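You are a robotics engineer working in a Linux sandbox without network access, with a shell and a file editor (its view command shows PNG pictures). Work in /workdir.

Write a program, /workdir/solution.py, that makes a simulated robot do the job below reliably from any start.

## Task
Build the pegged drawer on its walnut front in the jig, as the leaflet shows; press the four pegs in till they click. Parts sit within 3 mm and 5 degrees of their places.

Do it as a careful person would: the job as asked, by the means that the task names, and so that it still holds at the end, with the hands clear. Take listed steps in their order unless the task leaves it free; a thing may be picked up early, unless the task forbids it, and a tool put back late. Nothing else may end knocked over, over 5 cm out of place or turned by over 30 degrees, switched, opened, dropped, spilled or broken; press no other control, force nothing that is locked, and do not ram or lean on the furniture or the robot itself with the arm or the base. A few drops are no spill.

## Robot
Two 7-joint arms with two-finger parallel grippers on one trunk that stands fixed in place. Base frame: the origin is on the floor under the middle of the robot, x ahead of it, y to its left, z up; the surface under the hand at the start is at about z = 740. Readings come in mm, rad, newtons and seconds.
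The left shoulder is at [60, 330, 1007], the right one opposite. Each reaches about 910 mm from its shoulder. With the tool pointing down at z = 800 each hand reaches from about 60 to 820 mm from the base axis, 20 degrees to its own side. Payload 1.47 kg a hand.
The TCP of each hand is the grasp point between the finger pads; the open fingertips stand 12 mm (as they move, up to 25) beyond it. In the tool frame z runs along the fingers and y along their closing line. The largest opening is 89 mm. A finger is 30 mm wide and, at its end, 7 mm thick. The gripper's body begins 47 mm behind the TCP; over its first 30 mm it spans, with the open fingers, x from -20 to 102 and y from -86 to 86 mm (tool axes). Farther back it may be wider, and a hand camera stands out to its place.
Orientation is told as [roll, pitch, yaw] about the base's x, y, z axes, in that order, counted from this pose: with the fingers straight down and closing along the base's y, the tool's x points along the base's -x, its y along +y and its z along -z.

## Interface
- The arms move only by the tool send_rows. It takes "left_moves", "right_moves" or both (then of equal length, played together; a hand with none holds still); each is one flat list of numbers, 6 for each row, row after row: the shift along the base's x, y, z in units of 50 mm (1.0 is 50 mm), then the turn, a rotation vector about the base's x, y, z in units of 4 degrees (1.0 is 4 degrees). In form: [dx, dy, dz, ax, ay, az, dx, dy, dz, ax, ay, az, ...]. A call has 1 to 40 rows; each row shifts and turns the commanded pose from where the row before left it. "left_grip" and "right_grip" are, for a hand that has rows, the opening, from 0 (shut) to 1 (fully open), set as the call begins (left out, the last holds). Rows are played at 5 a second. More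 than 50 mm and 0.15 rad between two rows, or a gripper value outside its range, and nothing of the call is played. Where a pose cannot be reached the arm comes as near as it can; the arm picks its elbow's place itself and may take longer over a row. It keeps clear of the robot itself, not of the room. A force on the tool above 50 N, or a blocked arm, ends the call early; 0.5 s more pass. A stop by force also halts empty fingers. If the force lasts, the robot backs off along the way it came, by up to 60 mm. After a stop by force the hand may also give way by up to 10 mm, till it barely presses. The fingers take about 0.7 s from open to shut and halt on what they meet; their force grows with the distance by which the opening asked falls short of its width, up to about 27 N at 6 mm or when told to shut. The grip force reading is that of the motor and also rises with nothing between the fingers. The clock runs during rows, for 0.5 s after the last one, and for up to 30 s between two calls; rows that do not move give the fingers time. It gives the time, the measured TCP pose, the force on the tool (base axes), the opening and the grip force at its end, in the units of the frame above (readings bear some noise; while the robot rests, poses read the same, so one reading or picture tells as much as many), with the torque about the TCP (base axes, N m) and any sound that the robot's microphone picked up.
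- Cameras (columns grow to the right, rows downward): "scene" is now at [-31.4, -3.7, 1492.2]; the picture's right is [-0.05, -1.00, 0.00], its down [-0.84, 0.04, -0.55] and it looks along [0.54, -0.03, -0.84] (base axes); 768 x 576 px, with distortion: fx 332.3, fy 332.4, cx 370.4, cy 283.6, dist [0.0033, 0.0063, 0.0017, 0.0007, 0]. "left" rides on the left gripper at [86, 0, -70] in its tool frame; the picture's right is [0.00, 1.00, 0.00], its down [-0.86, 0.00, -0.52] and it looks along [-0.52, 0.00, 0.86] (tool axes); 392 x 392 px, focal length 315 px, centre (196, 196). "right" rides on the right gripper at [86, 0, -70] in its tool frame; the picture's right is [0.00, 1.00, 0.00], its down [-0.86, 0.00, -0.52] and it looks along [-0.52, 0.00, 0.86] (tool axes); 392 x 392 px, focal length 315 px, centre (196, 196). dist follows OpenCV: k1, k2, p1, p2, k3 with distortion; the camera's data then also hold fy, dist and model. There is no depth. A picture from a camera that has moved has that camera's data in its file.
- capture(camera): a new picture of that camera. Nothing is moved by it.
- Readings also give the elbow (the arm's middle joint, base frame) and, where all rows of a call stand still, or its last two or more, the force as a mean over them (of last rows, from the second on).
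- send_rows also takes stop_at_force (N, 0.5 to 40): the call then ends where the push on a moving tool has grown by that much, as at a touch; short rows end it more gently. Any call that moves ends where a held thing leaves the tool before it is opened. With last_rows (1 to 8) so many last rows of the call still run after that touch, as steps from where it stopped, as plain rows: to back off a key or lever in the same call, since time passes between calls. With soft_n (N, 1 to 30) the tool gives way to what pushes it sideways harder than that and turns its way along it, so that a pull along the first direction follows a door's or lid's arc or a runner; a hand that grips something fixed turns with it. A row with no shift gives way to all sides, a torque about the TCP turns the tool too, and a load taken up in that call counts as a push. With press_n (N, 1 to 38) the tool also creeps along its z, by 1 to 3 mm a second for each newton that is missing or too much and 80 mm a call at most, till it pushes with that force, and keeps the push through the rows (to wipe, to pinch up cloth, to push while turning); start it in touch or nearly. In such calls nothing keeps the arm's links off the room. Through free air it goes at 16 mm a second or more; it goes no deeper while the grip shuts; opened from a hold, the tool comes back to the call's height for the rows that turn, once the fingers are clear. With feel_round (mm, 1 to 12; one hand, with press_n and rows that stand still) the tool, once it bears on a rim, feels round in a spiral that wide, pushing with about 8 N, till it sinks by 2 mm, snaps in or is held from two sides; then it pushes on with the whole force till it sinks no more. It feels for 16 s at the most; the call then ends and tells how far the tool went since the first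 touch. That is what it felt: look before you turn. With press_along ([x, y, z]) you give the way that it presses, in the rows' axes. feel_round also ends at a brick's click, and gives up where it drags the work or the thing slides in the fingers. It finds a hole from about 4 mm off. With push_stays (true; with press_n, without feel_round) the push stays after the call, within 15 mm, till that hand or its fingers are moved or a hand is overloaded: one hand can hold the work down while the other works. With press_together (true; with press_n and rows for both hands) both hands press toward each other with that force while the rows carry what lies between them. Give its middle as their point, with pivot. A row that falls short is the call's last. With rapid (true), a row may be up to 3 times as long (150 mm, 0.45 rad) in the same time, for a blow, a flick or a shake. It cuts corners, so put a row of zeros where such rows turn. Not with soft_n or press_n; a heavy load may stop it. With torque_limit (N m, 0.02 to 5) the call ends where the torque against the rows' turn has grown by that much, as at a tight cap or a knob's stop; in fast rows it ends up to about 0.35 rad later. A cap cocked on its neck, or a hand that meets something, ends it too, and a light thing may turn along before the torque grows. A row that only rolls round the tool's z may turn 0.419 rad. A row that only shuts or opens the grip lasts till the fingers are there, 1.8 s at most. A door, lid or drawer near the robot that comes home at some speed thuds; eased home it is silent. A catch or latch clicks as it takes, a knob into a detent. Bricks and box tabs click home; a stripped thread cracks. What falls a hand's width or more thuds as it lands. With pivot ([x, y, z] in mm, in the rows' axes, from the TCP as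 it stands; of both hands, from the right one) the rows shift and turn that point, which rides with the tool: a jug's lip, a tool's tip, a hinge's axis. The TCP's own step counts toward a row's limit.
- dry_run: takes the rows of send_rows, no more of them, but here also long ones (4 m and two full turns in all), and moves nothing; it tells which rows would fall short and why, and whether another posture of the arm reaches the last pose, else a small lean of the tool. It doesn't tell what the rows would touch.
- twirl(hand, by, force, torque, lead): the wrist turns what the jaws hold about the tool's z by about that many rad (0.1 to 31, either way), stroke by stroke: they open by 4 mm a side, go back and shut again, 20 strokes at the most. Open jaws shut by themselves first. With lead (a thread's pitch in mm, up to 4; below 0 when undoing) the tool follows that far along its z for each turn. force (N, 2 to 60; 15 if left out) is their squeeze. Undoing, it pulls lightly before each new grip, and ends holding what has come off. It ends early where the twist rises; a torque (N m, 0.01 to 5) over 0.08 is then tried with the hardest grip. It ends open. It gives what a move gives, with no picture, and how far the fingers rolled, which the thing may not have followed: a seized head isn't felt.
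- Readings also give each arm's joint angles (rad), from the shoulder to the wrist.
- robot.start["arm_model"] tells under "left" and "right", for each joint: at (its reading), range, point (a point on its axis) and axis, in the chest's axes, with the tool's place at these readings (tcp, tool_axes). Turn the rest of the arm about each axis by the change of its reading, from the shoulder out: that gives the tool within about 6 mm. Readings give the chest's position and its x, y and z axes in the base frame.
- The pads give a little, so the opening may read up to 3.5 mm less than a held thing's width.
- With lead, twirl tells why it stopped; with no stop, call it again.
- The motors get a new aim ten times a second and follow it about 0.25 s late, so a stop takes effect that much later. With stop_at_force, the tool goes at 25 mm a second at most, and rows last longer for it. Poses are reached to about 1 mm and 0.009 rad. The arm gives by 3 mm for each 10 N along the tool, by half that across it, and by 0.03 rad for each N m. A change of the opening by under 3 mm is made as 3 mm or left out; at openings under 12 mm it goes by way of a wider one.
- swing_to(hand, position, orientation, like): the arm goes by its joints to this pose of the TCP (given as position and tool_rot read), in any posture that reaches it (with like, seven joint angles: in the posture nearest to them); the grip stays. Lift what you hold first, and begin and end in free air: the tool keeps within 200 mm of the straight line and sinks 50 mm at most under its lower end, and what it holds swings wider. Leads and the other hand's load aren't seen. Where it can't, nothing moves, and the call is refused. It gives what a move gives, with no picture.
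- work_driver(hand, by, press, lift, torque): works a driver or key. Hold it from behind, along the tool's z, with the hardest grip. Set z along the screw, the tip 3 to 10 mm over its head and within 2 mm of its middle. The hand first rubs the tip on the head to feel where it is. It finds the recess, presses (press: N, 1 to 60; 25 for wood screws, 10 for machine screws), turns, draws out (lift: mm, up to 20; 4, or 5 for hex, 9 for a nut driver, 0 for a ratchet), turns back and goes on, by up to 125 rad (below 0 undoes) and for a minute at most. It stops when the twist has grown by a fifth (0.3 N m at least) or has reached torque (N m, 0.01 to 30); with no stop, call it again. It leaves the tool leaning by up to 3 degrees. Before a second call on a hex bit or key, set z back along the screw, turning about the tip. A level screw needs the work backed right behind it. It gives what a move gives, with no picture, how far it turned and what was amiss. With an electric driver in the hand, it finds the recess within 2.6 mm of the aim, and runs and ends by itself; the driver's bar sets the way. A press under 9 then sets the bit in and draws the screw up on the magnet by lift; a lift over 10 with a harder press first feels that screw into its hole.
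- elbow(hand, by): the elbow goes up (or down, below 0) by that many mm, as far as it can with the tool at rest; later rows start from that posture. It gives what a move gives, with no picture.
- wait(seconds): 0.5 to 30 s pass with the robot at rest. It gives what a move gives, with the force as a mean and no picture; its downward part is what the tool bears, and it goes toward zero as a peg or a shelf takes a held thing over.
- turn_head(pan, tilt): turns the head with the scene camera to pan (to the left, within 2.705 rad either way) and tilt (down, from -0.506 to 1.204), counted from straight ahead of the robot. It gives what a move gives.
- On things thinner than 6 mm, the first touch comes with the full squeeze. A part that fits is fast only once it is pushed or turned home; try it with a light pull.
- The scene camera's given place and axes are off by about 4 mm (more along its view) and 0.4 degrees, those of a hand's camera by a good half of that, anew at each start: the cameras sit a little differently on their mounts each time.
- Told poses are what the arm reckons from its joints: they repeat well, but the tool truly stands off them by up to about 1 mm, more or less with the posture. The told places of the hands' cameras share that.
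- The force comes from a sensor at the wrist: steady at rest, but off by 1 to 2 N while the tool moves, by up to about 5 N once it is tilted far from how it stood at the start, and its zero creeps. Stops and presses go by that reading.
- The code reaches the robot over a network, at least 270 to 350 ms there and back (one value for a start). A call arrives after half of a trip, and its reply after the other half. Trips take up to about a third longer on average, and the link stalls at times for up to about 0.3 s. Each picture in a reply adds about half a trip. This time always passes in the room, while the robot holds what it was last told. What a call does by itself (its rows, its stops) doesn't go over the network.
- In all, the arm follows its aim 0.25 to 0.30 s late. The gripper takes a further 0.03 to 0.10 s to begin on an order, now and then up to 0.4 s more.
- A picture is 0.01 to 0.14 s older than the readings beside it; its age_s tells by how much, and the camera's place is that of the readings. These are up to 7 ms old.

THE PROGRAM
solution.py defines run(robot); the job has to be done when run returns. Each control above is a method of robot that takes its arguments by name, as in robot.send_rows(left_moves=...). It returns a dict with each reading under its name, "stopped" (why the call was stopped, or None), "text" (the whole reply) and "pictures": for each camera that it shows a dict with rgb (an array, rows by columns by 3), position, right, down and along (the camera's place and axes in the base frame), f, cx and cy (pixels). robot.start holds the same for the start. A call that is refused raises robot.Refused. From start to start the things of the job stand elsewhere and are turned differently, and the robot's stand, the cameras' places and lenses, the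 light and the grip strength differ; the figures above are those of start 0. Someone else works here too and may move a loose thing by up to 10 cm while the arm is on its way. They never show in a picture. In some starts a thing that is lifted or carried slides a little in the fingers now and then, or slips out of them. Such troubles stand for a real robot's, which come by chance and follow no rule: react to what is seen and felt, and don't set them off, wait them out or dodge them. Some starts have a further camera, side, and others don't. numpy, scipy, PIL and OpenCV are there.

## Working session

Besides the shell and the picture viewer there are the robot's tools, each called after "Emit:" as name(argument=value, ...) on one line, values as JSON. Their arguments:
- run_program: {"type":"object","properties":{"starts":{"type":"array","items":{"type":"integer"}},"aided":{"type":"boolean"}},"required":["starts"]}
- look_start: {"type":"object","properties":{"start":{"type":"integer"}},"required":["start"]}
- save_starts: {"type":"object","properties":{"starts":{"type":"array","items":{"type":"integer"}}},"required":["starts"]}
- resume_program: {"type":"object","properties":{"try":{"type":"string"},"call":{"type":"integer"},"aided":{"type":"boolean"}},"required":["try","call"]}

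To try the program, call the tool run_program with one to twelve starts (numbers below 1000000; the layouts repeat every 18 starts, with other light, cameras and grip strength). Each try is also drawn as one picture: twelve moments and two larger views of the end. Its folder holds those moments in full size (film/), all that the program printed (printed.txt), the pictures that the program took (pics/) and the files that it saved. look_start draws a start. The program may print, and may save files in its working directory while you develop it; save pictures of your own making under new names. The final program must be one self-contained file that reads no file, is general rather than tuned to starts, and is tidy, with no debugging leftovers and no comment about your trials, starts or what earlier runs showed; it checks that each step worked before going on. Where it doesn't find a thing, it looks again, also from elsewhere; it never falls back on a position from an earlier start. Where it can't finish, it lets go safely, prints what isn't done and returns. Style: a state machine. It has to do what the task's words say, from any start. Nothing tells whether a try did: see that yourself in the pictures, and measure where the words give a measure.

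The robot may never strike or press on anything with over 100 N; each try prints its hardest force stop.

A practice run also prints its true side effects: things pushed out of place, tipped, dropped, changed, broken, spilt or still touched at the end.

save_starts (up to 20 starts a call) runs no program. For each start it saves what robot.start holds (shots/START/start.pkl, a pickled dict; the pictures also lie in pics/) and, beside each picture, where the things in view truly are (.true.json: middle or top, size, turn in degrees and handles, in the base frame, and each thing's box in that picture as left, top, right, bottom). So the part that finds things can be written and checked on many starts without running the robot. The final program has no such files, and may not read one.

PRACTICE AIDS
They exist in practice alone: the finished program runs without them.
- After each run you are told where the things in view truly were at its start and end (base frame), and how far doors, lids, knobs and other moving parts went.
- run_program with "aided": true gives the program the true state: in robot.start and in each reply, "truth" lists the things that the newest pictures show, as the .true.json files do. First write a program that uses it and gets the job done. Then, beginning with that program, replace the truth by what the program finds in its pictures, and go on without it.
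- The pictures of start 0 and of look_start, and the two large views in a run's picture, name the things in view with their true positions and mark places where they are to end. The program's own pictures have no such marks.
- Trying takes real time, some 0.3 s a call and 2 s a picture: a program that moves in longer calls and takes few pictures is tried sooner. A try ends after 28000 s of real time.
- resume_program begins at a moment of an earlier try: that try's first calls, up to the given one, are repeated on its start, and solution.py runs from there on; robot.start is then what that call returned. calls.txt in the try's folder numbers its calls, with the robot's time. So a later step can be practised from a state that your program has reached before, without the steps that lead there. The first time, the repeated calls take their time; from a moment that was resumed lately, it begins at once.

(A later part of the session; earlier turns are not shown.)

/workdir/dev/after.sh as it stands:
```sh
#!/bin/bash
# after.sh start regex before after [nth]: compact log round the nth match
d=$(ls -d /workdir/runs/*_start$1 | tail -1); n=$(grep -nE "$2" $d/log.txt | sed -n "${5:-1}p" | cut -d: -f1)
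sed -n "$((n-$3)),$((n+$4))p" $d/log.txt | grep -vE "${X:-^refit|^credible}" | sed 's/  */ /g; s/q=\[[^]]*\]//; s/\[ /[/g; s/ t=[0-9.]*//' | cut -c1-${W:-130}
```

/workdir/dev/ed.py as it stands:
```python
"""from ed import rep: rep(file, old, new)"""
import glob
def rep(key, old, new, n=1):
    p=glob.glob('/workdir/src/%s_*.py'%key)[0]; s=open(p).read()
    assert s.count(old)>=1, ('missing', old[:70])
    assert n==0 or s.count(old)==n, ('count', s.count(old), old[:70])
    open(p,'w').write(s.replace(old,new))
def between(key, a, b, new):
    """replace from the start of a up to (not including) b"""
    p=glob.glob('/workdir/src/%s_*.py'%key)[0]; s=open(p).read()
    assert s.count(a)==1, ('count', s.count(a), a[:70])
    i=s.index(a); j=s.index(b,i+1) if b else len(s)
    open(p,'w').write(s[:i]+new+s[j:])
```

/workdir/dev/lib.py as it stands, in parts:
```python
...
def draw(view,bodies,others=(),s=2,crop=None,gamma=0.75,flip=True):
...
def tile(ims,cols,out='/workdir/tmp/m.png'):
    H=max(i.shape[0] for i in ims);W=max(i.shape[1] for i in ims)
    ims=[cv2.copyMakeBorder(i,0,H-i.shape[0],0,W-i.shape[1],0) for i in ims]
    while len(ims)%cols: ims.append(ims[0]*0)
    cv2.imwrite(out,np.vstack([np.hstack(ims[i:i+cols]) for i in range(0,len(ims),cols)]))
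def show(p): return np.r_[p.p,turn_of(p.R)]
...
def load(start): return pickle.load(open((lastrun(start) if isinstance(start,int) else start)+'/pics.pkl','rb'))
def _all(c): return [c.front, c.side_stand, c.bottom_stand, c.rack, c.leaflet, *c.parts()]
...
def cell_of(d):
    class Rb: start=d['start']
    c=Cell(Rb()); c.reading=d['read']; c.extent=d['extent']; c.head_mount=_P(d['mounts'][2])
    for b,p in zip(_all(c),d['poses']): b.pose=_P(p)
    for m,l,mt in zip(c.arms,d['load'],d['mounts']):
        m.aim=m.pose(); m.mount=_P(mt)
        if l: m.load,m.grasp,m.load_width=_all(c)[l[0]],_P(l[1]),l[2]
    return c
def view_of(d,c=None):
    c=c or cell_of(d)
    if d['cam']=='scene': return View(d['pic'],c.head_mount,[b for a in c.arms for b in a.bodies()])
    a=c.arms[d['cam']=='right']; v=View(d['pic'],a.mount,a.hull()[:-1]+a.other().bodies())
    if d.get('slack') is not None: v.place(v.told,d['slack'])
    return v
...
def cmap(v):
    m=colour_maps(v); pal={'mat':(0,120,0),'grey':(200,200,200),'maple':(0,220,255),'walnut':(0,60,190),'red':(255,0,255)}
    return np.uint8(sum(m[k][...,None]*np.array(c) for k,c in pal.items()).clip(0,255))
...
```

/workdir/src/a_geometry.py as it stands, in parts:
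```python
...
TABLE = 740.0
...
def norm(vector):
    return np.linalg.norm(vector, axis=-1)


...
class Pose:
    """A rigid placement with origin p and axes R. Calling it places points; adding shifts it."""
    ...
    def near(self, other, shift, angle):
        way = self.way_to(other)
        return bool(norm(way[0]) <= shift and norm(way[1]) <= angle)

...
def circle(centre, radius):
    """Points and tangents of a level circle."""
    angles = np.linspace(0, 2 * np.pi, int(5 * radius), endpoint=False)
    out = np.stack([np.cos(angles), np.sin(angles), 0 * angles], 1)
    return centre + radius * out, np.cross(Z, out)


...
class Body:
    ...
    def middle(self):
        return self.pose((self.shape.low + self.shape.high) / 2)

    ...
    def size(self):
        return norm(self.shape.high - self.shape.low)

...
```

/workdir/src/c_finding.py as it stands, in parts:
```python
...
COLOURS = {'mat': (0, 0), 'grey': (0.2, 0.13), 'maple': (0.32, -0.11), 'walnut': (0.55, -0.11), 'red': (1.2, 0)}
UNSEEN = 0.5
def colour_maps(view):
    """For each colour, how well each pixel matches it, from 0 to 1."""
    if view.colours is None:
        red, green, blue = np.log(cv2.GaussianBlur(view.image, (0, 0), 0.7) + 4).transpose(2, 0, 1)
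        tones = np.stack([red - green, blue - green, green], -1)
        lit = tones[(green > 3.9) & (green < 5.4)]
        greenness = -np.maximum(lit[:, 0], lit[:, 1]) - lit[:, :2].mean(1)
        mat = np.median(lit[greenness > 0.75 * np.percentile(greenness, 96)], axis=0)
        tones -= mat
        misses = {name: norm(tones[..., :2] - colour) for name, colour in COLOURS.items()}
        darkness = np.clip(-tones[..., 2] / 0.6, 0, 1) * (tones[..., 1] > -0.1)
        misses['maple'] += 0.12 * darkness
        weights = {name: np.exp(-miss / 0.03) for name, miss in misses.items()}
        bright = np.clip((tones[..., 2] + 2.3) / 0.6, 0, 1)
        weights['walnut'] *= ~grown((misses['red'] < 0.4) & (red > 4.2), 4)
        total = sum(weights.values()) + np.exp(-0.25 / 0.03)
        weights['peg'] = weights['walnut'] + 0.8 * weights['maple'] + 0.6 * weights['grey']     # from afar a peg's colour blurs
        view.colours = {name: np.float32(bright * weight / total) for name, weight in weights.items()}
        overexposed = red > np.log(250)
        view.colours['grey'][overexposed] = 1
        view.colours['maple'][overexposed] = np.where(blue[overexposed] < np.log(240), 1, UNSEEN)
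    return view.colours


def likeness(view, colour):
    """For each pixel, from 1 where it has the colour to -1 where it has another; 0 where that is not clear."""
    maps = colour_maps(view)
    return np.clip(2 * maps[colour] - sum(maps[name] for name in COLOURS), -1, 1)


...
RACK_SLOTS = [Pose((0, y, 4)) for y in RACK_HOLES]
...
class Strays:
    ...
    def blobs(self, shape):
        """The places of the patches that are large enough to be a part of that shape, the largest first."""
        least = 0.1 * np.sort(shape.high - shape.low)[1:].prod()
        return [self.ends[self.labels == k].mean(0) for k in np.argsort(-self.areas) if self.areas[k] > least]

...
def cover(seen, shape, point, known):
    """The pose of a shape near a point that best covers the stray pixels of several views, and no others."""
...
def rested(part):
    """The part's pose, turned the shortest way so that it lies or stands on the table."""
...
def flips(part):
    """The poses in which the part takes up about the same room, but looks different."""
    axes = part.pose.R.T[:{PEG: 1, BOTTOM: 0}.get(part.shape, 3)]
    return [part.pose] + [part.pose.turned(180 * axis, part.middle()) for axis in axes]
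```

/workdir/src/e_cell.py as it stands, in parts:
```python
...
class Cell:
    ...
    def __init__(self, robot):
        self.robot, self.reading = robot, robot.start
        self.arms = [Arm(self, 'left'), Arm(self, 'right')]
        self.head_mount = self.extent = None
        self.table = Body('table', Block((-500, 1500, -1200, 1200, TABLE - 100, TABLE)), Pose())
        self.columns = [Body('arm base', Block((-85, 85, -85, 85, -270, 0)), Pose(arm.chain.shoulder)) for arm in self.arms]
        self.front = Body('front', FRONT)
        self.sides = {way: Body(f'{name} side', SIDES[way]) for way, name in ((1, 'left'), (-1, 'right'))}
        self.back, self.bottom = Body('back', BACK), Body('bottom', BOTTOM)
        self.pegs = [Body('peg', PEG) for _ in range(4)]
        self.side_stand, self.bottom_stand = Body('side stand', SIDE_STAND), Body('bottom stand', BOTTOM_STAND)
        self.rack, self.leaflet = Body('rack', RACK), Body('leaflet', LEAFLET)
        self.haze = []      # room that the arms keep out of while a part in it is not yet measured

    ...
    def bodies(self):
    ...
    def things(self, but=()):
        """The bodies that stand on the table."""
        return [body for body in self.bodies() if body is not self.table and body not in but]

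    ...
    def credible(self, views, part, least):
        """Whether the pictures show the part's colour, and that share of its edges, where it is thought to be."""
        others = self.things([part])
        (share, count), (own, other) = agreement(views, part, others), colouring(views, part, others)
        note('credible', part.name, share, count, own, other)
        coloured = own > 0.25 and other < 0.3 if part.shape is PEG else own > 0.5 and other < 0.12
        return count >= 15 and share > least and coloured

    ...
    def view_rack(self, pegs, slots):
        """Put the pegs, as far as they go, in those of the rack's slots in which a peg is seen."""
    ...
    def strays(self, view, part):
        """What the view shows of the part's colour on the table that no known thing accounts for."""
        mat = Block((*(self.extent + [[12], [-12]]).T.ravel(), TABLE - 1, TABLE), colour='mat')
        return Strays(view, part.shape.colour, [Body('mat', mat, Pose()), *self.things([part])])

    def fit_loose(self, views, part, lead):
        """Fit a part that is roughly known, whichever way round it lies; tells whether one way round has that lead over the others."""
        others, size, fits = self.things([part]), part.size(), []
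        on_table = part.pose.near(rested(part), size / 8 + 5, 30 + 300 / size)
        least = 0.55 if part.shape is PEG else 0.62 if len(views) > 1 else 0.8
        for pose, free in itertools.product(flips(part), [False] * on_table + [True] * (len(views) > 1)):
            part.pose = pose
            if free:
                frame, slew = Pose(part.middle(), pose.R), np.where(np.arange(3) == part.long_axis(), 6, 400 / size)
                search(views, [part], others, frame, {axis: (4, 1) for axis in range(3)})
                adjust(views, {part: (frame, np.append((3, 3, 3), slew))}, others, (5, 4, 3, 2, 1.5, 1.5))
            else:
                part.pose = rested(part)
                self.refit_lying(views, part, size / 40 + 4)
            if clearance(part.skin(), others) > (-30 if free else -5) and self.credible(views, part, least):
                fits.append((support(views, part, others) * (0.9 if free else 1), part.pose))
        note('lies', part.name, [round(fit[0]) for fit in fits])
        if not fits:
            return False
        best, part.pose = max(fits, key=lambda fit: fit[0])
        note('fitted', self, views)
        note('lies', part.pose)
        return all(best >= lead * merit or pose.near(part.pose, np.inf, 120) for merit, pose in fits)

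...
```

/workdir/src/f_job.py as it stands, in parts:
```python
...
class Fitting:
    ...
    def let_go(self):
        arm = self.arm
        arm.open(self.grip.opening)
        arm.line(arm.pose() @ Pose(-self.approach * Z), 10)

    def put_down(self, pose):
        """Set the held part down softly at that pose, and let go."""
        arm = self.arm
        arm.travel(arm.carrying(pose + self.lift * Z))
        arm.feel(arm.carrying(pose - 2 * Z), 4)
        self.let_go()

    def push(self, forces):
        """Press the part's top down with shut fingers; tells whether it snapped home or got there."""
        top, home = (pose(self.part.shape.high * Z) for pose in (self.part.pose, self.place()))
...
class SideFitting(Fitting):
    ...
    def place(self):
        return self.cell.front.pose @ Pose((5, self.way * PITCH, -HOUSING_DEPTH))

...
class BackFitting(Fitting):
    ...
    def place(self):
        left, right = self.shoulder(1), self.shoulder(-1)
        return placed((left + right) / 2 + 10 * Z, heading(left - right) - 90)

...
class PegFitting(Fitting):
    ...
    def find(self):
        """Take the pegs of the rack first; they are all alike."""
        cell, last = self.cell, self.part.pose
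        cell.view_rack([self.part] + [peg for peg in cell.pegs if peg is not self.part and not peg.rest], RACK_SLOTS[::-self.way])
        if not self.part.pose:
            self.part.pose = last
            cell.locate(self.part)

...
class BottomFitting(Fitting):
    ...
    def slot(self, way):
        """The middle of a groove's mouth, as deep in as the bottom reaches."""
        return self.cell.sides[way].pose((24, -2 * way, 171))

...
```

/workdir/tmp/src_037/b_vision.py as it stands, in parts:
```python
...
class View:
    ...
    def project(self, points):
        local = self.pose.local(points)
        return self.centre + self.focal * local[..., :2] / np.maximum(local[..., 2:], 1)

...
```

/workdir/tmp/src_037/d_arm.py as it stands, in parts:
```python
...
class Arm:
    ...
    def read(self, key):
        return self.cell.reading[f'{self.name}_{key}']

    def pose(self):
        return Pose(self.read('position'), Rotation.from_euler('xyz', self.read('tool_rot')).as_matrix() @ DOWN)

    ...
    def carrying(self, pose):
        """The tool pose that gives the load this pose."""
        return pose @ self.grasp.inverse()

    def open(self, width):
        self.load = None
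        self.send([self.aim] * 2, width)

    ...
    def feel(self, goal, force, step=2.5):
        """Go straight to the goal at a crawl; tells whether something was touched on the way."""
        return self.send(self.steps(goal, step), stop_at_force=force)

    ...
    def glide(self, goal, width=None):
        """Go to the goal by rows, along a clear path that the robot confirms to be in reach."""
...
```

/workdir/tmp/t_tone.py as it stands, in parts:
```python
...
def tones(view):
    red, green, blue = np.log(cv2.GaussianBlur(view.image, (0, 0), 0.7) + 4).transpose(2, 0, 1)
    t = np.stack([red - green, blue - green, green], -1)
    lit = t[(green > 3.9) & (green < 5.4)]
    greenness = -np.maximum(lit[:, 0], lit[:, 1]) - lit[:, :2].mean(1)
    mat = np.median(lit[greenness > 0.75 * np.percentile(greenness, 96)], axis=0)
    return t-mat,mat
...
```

View /workdir/tmp/m.png

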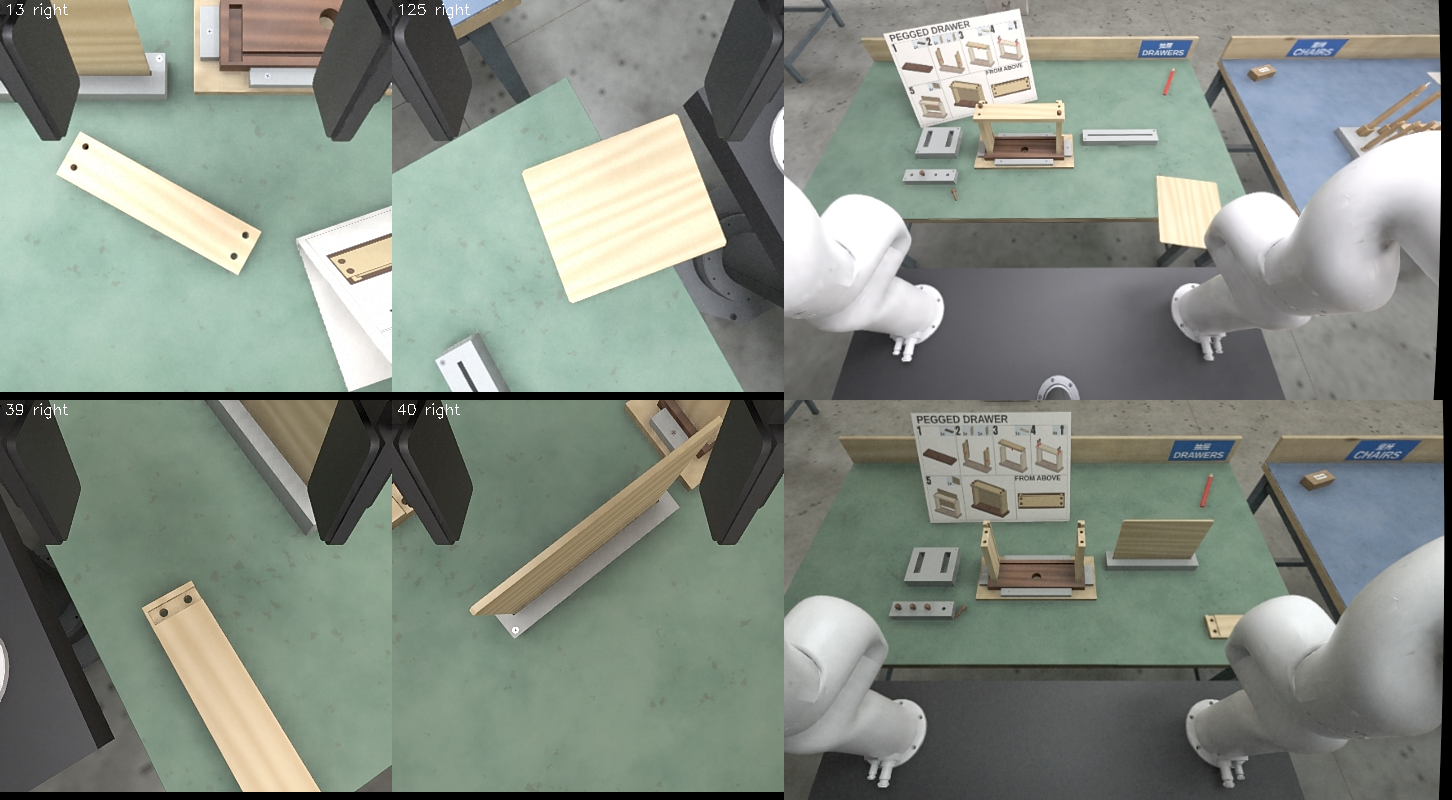

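```bash
cd /workdir && dev/after.sh 13 "pic 37 " 2 14; dev/after.sh 8 "FLIPPED" 9 0;  X='^refit|^credible|^plan|^  s' dev/after.sh 8 "FLIPPED" 0 75 | head -14; cat tmp/t_ex.py | head -30
```

```text
 swing r p=[273.1 -15.1 1069.9] tilt=[-28.7 -8.9] yaw=107.3 F=[0.2, 0.2, 0.1] w=88.9  
 send r p=[273.2 -15.4 798.5] tilt=[-43.1 -13.2] yaw=107.0 F=[0.4, 0.1, 0.1] w=75.9  
 pic 37 right
 send r p=[273.2 -16.7 797.8] tilt=[-43. -13.2] yaw=107.0 F=[0.3, 0.0, 0.1] w=75.9  
 send r p=[283.1 -47.3 766.2] tilt=[-43. -13.1] yaw=106.9 F=[0.4, 0.2, 0.2] w=75.9  
 send r p=[283.2 -47.4 766.1] tilt=[-42.9 -13.5] yaw=107.4 F=[-0.1, 0.1, 0.6] w=57.7  
 send r p=[283.5 -47.9 796.2] tilt=[-42.9 -13.5] yaw=107.4 F=[0.4, 0.2, -1.3] w=57.7  
 send r p=[287.4 -304.8 891. ] tilt=[-57. -0.3] yaw=-90.0 F=[0.4, 0.0, -1.1] w=57.7  
 send r p=[287.3 -305.4 859.2] tilt=[-57.1 -0.3] yaw=-90.0 F=[0.3, -0.4, -0.2] w=57.7  
 send r p=[287.2 -305.4 858.9] tilt=[-57.2 -0.2] yaw=-90.0 F=[0.4, -0.1, 0.3] w=75.9  
 send r p=[287.3 -267.5 883.7] tilt=[-57.1 -0.3] yaw=-90.0 F=[0.2, -0.2, 0.1] w=75.9  
 send r p=[287.3 -268.1 1070.5] tilt=[-29.9 -0.2] yaw=-89.8 F=[0.2, 0.0, 0.0] w=75.9  
 swing r p=[150. -709.9 1106.8] tilt=[0.1 0. ] yaw=100.0 F=[0.0, 0.2, 0.1] w=75.9  
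 pic 38 scene
 send r p=[324.4 -114.3 797.3] tilt=[43.2 11.1] yaw=-75.4 F=[0.0, -0.9, 0.1] w=75.8  
 send r p=[316.3 -83.1 766.1] tilt=[43.2 11.1] yaw=-75.4 F=[0.2, -0.6, 0.0] w=75.8  
 send r p=[316.2 -83.5 766.2] tilt=[43.2 11.1] yaw=-75.4 F=[-0.7, -0.7, 1.2] w=57.7  
 send r p=[315.7 -83.8 795.9] tilt=[43.2 11.1] yaw=-75.4 F=[0.1, -0.7, -1.3] w=57.7  
 send r p=[294.7 0.8 891. ] tilt=[55.5 13.8] yaw=104.3 F=[-0.1, -1.0, -0.9] w=57.7  
 send r p=[295.3 1. 861. ] tilt=[55.6 13.9] yaw=104.3 F=[-0.2, -0.9, 0.9] w=57.7  stopped in row 12 (right hand): the force on the
 send r p=[295.2 0.9 861. ] tilt=[55.6 13.9] yaw=104.3 F=[0.0, -0.9, 0.5] w=75.8  
 send r p=[304.4 -36.8 884.9] tilt=[55.7 13.8] yaw=104.2 F=[0.2, -1.2, 0.0] w=75.8  
FLIPPED 
FLIPPED 
 pic 41 scene
blob back [311.64 -58.28 740. ]
 pic 42 right
lies back [179, 151, 173, 221]
lies [306.93 -57.74 740.06 17.8 -179.11 0.32]
 pic 43 right
 pic 44 scene
blob back [315.73 -289.59 740. ]
 pic 45 right
lies back [156, 190]
lies [310.08 -282.35 754.98 0.22 0.08 1.47]
exec(open('/workdir/dev/lib.py').read())
def note(*a): 
    if a[0] in('refit','lies','spot'): print(a[0],*[show(x) if isinstance(x,Pose) else x for x in a[1:]])
P=load(4); d=P[31]; c=cell_of(d); v=view_of(d,c); c.back.pose=None
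c.hand_view=lambda *a,**k: v
import time; t=time.time()
print(c.examine(c.back,placed([735,-82,740],152)),show(c.back.pose),time.time()-t)
d=P[9]; c=cell_of(d); c.head_mount=cell_of(P[10]).head_mount; c.front.rest=c.front.pose; v=view_of(d,c); c.head_view=lambda *a:v
t=time.time(); c.survey(); print(time.time()-t)
```

```bash
cd /workdir && python3 - <<'E'
import sys; sys.path.insert(0,'/workdir/dev')
from ed import *
rep('c',"""        overexposed = red > np.log(250)
        view.colours['grey'][overexposed] = 1
        view.colours['maple'][overexposed] = np.where(blue[overexposed] < np.log(240), 1, UNSEEN)
""","""        overexposed = red > np.log(250)
        yellow = blue[overexposed] - green[overexposed]
        view.colours['grey'][overexposed] = (yellow - mat[1] > 0) | (yellow > -0.08)
        view.colours['maple'][overexposed] = np.where(yellow < -0.06, 1, UNSEEN)
        view.colours['walnut'][overexposed] = view.colours['mat'][overexposed] = 0
""")
rep('f',"""        arm.feel(arm.carrying(pose - 2 * Z), 4)
        self.let_go()
""","""        arm.feel(arm.carrying(pose - 2 * Z), 4)
        self.let_go()
        if not pose.near(rested(self.part), np.inf, 10 + 200 / self.part.size()):
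            arm.glide(arm.aim @ Pose(-self.part.size() / 2 * Z))
""")
rep('f','"""Set the held part down softly at that pose, and let go."""','"""Set the held part down softly at that pose and let go; draw well back from one that is to topple."""')
E
cat > tmp/a.py <<'E'
exec(open('/workdir/dev/lib.py').read())
P=load(4)
for i in (13,14,16,125):
    v=view_of(P[i]); im=v.image; m=im[...,0]>246; 
    px=im[m]; y=np.log(px[:,2]+4)-np.log(px[:,1]+4)
    print(i,m.sum(),np.histogram(y,np.arange(-0.3,0.06,0.03))[0])
    g=im[(colour_maps(v)['mat']>0.9)]; print(np.median(np.log(g[:,2]+4)-np.log(g[:,1]+4)))
tile([cmap(view_of(P[i])) for i in (13,14,16,125)]+[np.uint8(view_of(P[i]).image[...,::-1]) for i in (13,14,16,125)],4)
E
python3 tmp/a.py
```

```text
13 16968 [   0   51 1127 2828 1447 1217 1061  919  909 3402 4007]
-0.11332846
14 11690 [   0   10 1395 1471 1758 1564 1369  750  123 1007 2243]
-0.111552715
16 7340 [   0    0  331 3780 2910  275   31    8    0    2    3]
-0.11394453
125 23755 [   0    0  554 8772 8721 2647 1752  737   99   45  428]
-0.10280943
```

View /workdir/tmp/m.png

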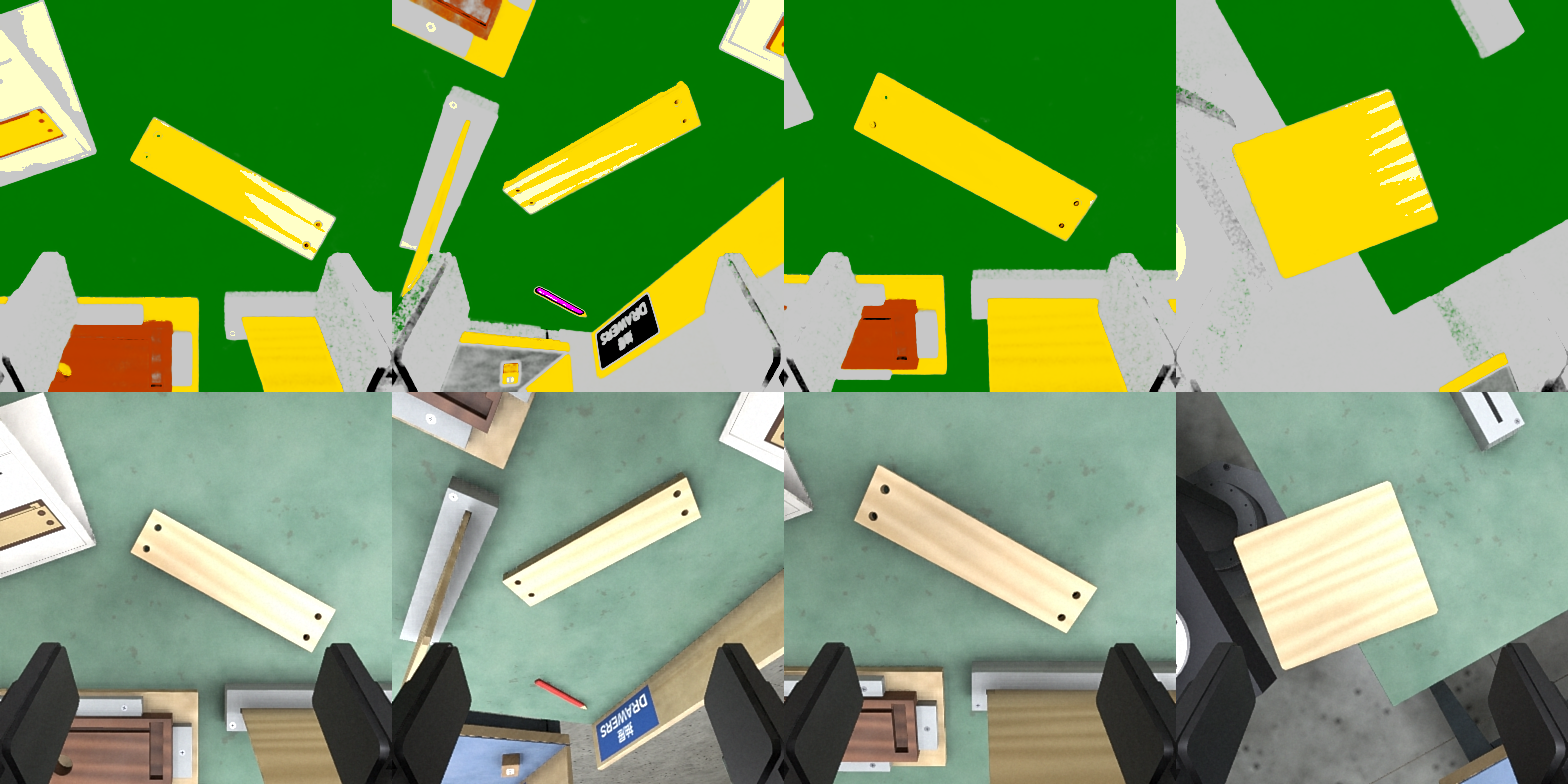

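```bash
cd /workdir && python3 - <<'E'
import sys; sys.path.insert(0,'/workdir/dev')
from ed import *
between('c',"        overexposed = red > np.log(250)","    return view.colours","""        overexposed = red > np.log(250)     # there only the blue tells wood from grey
        view.colours['grey'][overexposed] = tones[overexposed, 1] > 0
        view.colours['maple'][overexposed] = np.where(tones[overexposed, 1] < 0.05, 1, UNSEEN)
        view.colours['walnut'][overexposed] = view.colours['mat'][overexposed] = 0
""")
rep('c',"return np.clip(2 * maps[colour] - sum(maps[name] for name in COLOURS), -1, 1)","return np.clip(2 * maps[colour] - sum(maps[name] for name in COLOURS), -1, 1) * (view.image[..., 1] < 250)")
rep('e',"else own > 0.5 and other < 0.12","else own > 0.3 and other < 0.12")
E
cat > tmp/t_loc.py <<'E'
"""t_loc.py start part head-pic hand-pics...: replay cover and fit_loose"""
exec(open('/workdir/dev/lib.py').read())
import time
def note(*a):
    if a[0]=='mask': a[1].mask=a[2]
    if a[0] in('lies','credible'): print('  ',a[0],*[show(x) if isinstance(x,Pose) else np.round(x,2) if isinstance(x,float) else x for x in a[1:]])
s=sys.argv[1]; P=load(int(s) if s.isdigit() else '/workdir/runs/'+s); k=int(sys.argv[2]); idx=[int(x) for x in sys.argv[3:]]
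seen=[]; ims=[]
for i in idx:
    c=cell_of(P[i]); part=_all(c)[k]; part.pose=None; v=view_of(P[i],c); v.place(v.told); seen.append(c.strays(v,part))
    if len(seen)==1: point=seen[0].blobs(part.shape)[0]; print('blob',point)
    else:
        t=time.time(); part.pose=cover(seen,part.shape,point,c.bodies()); point=part.middle(); print('cover',show(part.pose),point,'%.1fs'%(time.time()-t))
        im=draw(v,[part],c.things(),s=1,flip=False); im[cv2.morphologyEx(np.uint8(seen[-1].mask),cv2.MORPH_GRADIENT,np.ones((2,2)))>0]=(255,0,255); ims.append(im)
        print(c.fit_loose([x.view for x in seen[1:]],part,1.1))
tile(ims,len(ims))
E
python3 tmp/t_loc.py 4 8 124 125; cp tmp/m.png tmp/a.png; python3 tmp/t_loc.py 13 7 38 39; python3 -c "
import cv2,numpy as np
cv2.imwrite('/workdir/tmp/m.png',np.hstack([cv2.imread('/workdir/tmp/%s.png'%x) for x in 'am']))"
```

```text
blob [ 371.55 -378.09  740.  ]
cover [ 401.41 -408.31  628.67  -37.39   80.71   33.69] [ 401.41 -408.31  628.67] 0.9s
   lies bottom []
False
blob [ 296.69 -409.12  740.  ]
cover [ 311.55 -504.41  622.18  -27.06 -167.77   -2.81] [ 312.8  -504.86  629.56] 0.7s
   lies back []
False
```

View /workdir/tmp/m.png

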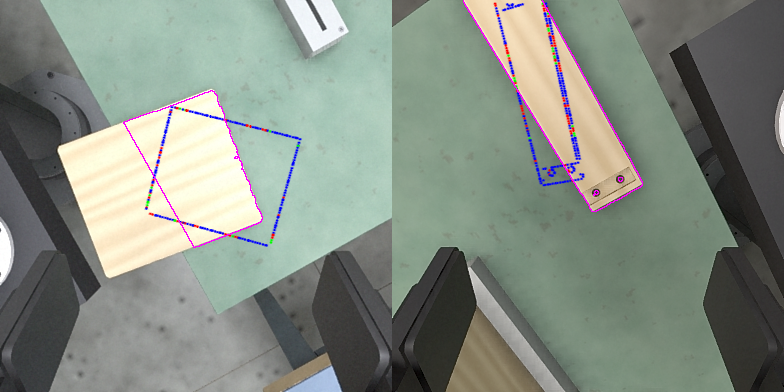

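```bash
cd /workdir && python3 - <<'E'
import sys; sys.path.insert(0,'/workdir/dev')
from ed import *
rep('e',"1200, TABLE - 100, TABLE))","1200, -1000, TABLE))")
E
python3 tmp/t_loc.py 4 8 124 125; python3 tmp/t_loc.py 13 7 38 39; X='^credible|^  s' dev/after.sh 3 "DROP peg" 0 150 | awk '{printf "%s; ", $0} /TROUBLE/{print ""}' | head -8 | cut -c1-700
```

```text
blob [ 371.55 -378.09  740.  ]
cover [ 316.5  -363.39  762.52   68.11  -72.5    53.2 ] [ 316.5  -363.39  762.52] 0.8s
   credible bottom 0.99 283 0.56 0.0
   lies bottom [160]
   lies [ 319.58 -378.39  742.07   62.8   -73.15   62.83]
True
blob [ 296.69 -409.12  740.  ]
cover [ 290.36 -494.09  754.45  167.11    1.24   53.81] [ 285.98 -493.57  760.53] 0.6s
   lies back []
False
DROP peg [342.02 310.7 951.2 0.11 0.11 -0.21]; TROUBLE the peg slipped out of the fingers; 
 pic 59 left; plan peg left 4.42 [0. 0. 50.96 90. -155.88 -0. ];  pic 60 left; refit peg [326.45 332.12 744.01 -0. 0. -0.14] 0.40 48; TROUBLE the peg is not where it was; 
 pic 61 left; plan peg left 4.42 [0. 0. 50.96 155.88 -90. 0. ];  pic 62 left; refit peg [328.9 331.87 743.98 0.14 -0.02 -0.14] 0.43 47; TROUBLE the peg is not where it was; 
 pic 63 left; plan peg left 4.42 [0. 0. 50.96 155.88 90. 0. ];  pic 64 left; refit peg [329.92 337.37 743.96 -0.19 0.14 -0.14] 0.39 49; TROUBLE the peg is not where it was; 
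 pic 65 left; plan peg left 4.51 [0. 0. 50.96 127.28 127.28 0. ];  pic 66 left; refit peg [325.58 336.94 743.96 -0.2 -0.01 29.86] 0.35 46; TROUBLE the peg is not where it was; 
 pic 67 left; plan peg left 5.44 [2.78 1.6 55.16 161.14 43.18 -43.18];  pic 68 left; refit peg [331.12 336.35 744.05 0.03 -0.12 -0.14] 0.23 53; TROUBLE the peg is not where it was; 
 pic 69 left; plan peg left 5.65 [2.78 -1.6 55.16 -161.14 43.18 43.18];  pic 70 left; refit peg [327.59 334.26 744.09 -0.25 0.06 -0.14] 0.48 48; TROUBLE the fingers missed the peg; 
 pic 71 left; plan peg left 6.18 [-0. 3.21 55.16 110.4 -110.4 29.58];  pic 72 left; refit peg [328.73 334.33 743.99 0.27 -0.05 -0.14] 0.57 40; TROUBLE the fingers missed the peg; 
```

```bash
cd /workdir && python3 - <<'E'
import sys; sys.path.insert(0,'/workdir/dev')
from ed import *
rep('e',"""        on_table = part.pose.near(rested(part), size / 8 + 5, 30 + 300 / size)
""","")
rep('e',"itertools.product(flips(part), [False] * on_table + [True] * (len(views) > 1))","itertools.product(flips(part), (False, True)[:len(views)])")
rep('f','''        """Take the pegs of the rack first; they are all alike."""
        cell, last = self.cell, self.part.pose
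        cell.view_rack([self.part] + [peg for peg in cell.pegs if peg is not self.part and not peg.rest], RACK_SLOTS[::-self.way])
''','''        """Take the pegs of the rack first, but none from a slot where that has failed; they are all alike."""
        cell, last = self.cell, self.part.pose
        slots = [slot for slot in RACK_SLOTS[::-self.way]
                 if all(norm(tool(20 * Z) - cell.rack.pose(slot(33 * Z))) > 17 for _, tool, _ in self.tried)]
        cell.view_rack([self.part] + [peg for peg in cell.pegs if peg is not self.part and not peg.rest], slots)
''')
E
cat > tmp/a.py <<'E'
exec(open('/workdir/dev/lib.py').read())
ims=[]
for s,i in ((4,125),(13,39),(4,124),(13,38)):
    P=load(s); c=cell_of(P[i]); v=view_of(P[i],c); im=np.uint8(255*(v.image[...,::-1]/255)**0.6).copy(); print(s,c.extent.round(),c.front.pose.p.round())
    for z,col in ((737,(0,0,255)),(690,(255,0,0))):
        for x in (120,150,180):
            q=v.project(np.array([[x,y,z] for y in range(-520,521,20)],float))
            for p in q: cv2.circle(im,tuple(np.int32(p.round())),1,col,-1)
    q=v.project(np.array([[x,y,740] for x in np.linspace(*c.extent[:,0],40) for y in np.linspace(*c.extent[:,1],60) if x in c.extent[:,0] or y in c.extent[:,1]]))
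    for p in q: cv2.circle(im,tuple(np.int32(p.round())),1,(0,255,255),-1)
    ims.append(im if im.shape[0]==392 else im[100:492,40:740])
cv2.imwrite('/workdir/tmp/m.png',np.vstack([np.hstack([ims[0],ims[2]]),np.hstack([ims[1],ims[3]])]))
E
python3 tmp/a.py
```

```text
4 [[ 305. -553.]
 [ 996.  746.]] [530. 100. 770.]
13 [[ 197. -611.]
 [ 903.  707.]] [430.  50. 770.]
4 [[ 305. -553.]
 [ 996.  746.]] [530. 100. 770.]
13 [[ 197. -611.]
 [ 903.  707.]] [430.  50. 770.]
```

View /workdir/tmp/m.png

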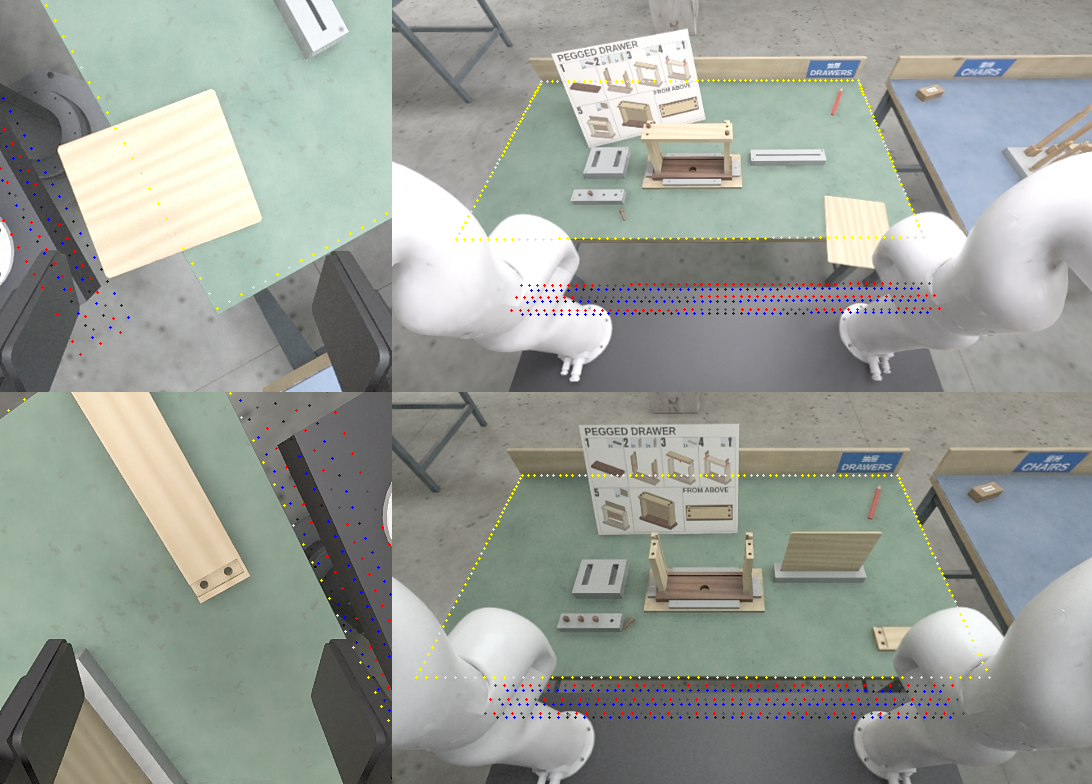

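```bash
cd /workdir; ls; wc -l src/*; ls runs 2>/dev/null | tail; cat dev/build.py
```

```text
dev
pics
runs
shots
solution.py
src
start0
tmp
   295 src/a_geometry.py
   274 src/b_vision.py
   233 src/c_finding.py
   496 src/d_arm.py
   335 src/e_cell.py
   617 src/f_job.py
   128 src/g_run.py
  2378 total
038_start6
038_start8
039_start0
039_start1
039_start13
039_start14
039_start3
039_start4
039_start5
039_start8
"""build.py [final | extra files...]: join src/*.py into solution.py"""
import sys,glob,re
text=''.join(open(f).read() for f in sorted(glob.glob('/workdir/src/[a-z]_*.py')))
if sys.argv[1:]==['final']:
    text=''.join(l for l in text.splitlines(True) if not re.match(r'\s*note\(',l))
else:
    text+=''.join('\n\n'+open(f).read() for f in sys.argv[1:])+open('/workdir/dev/recorder.py').read()
compile(text,'solution.py','exec')
open('/workdir/solution.py','w').write(text)
print(len(text.splitlines()),'lines')
```

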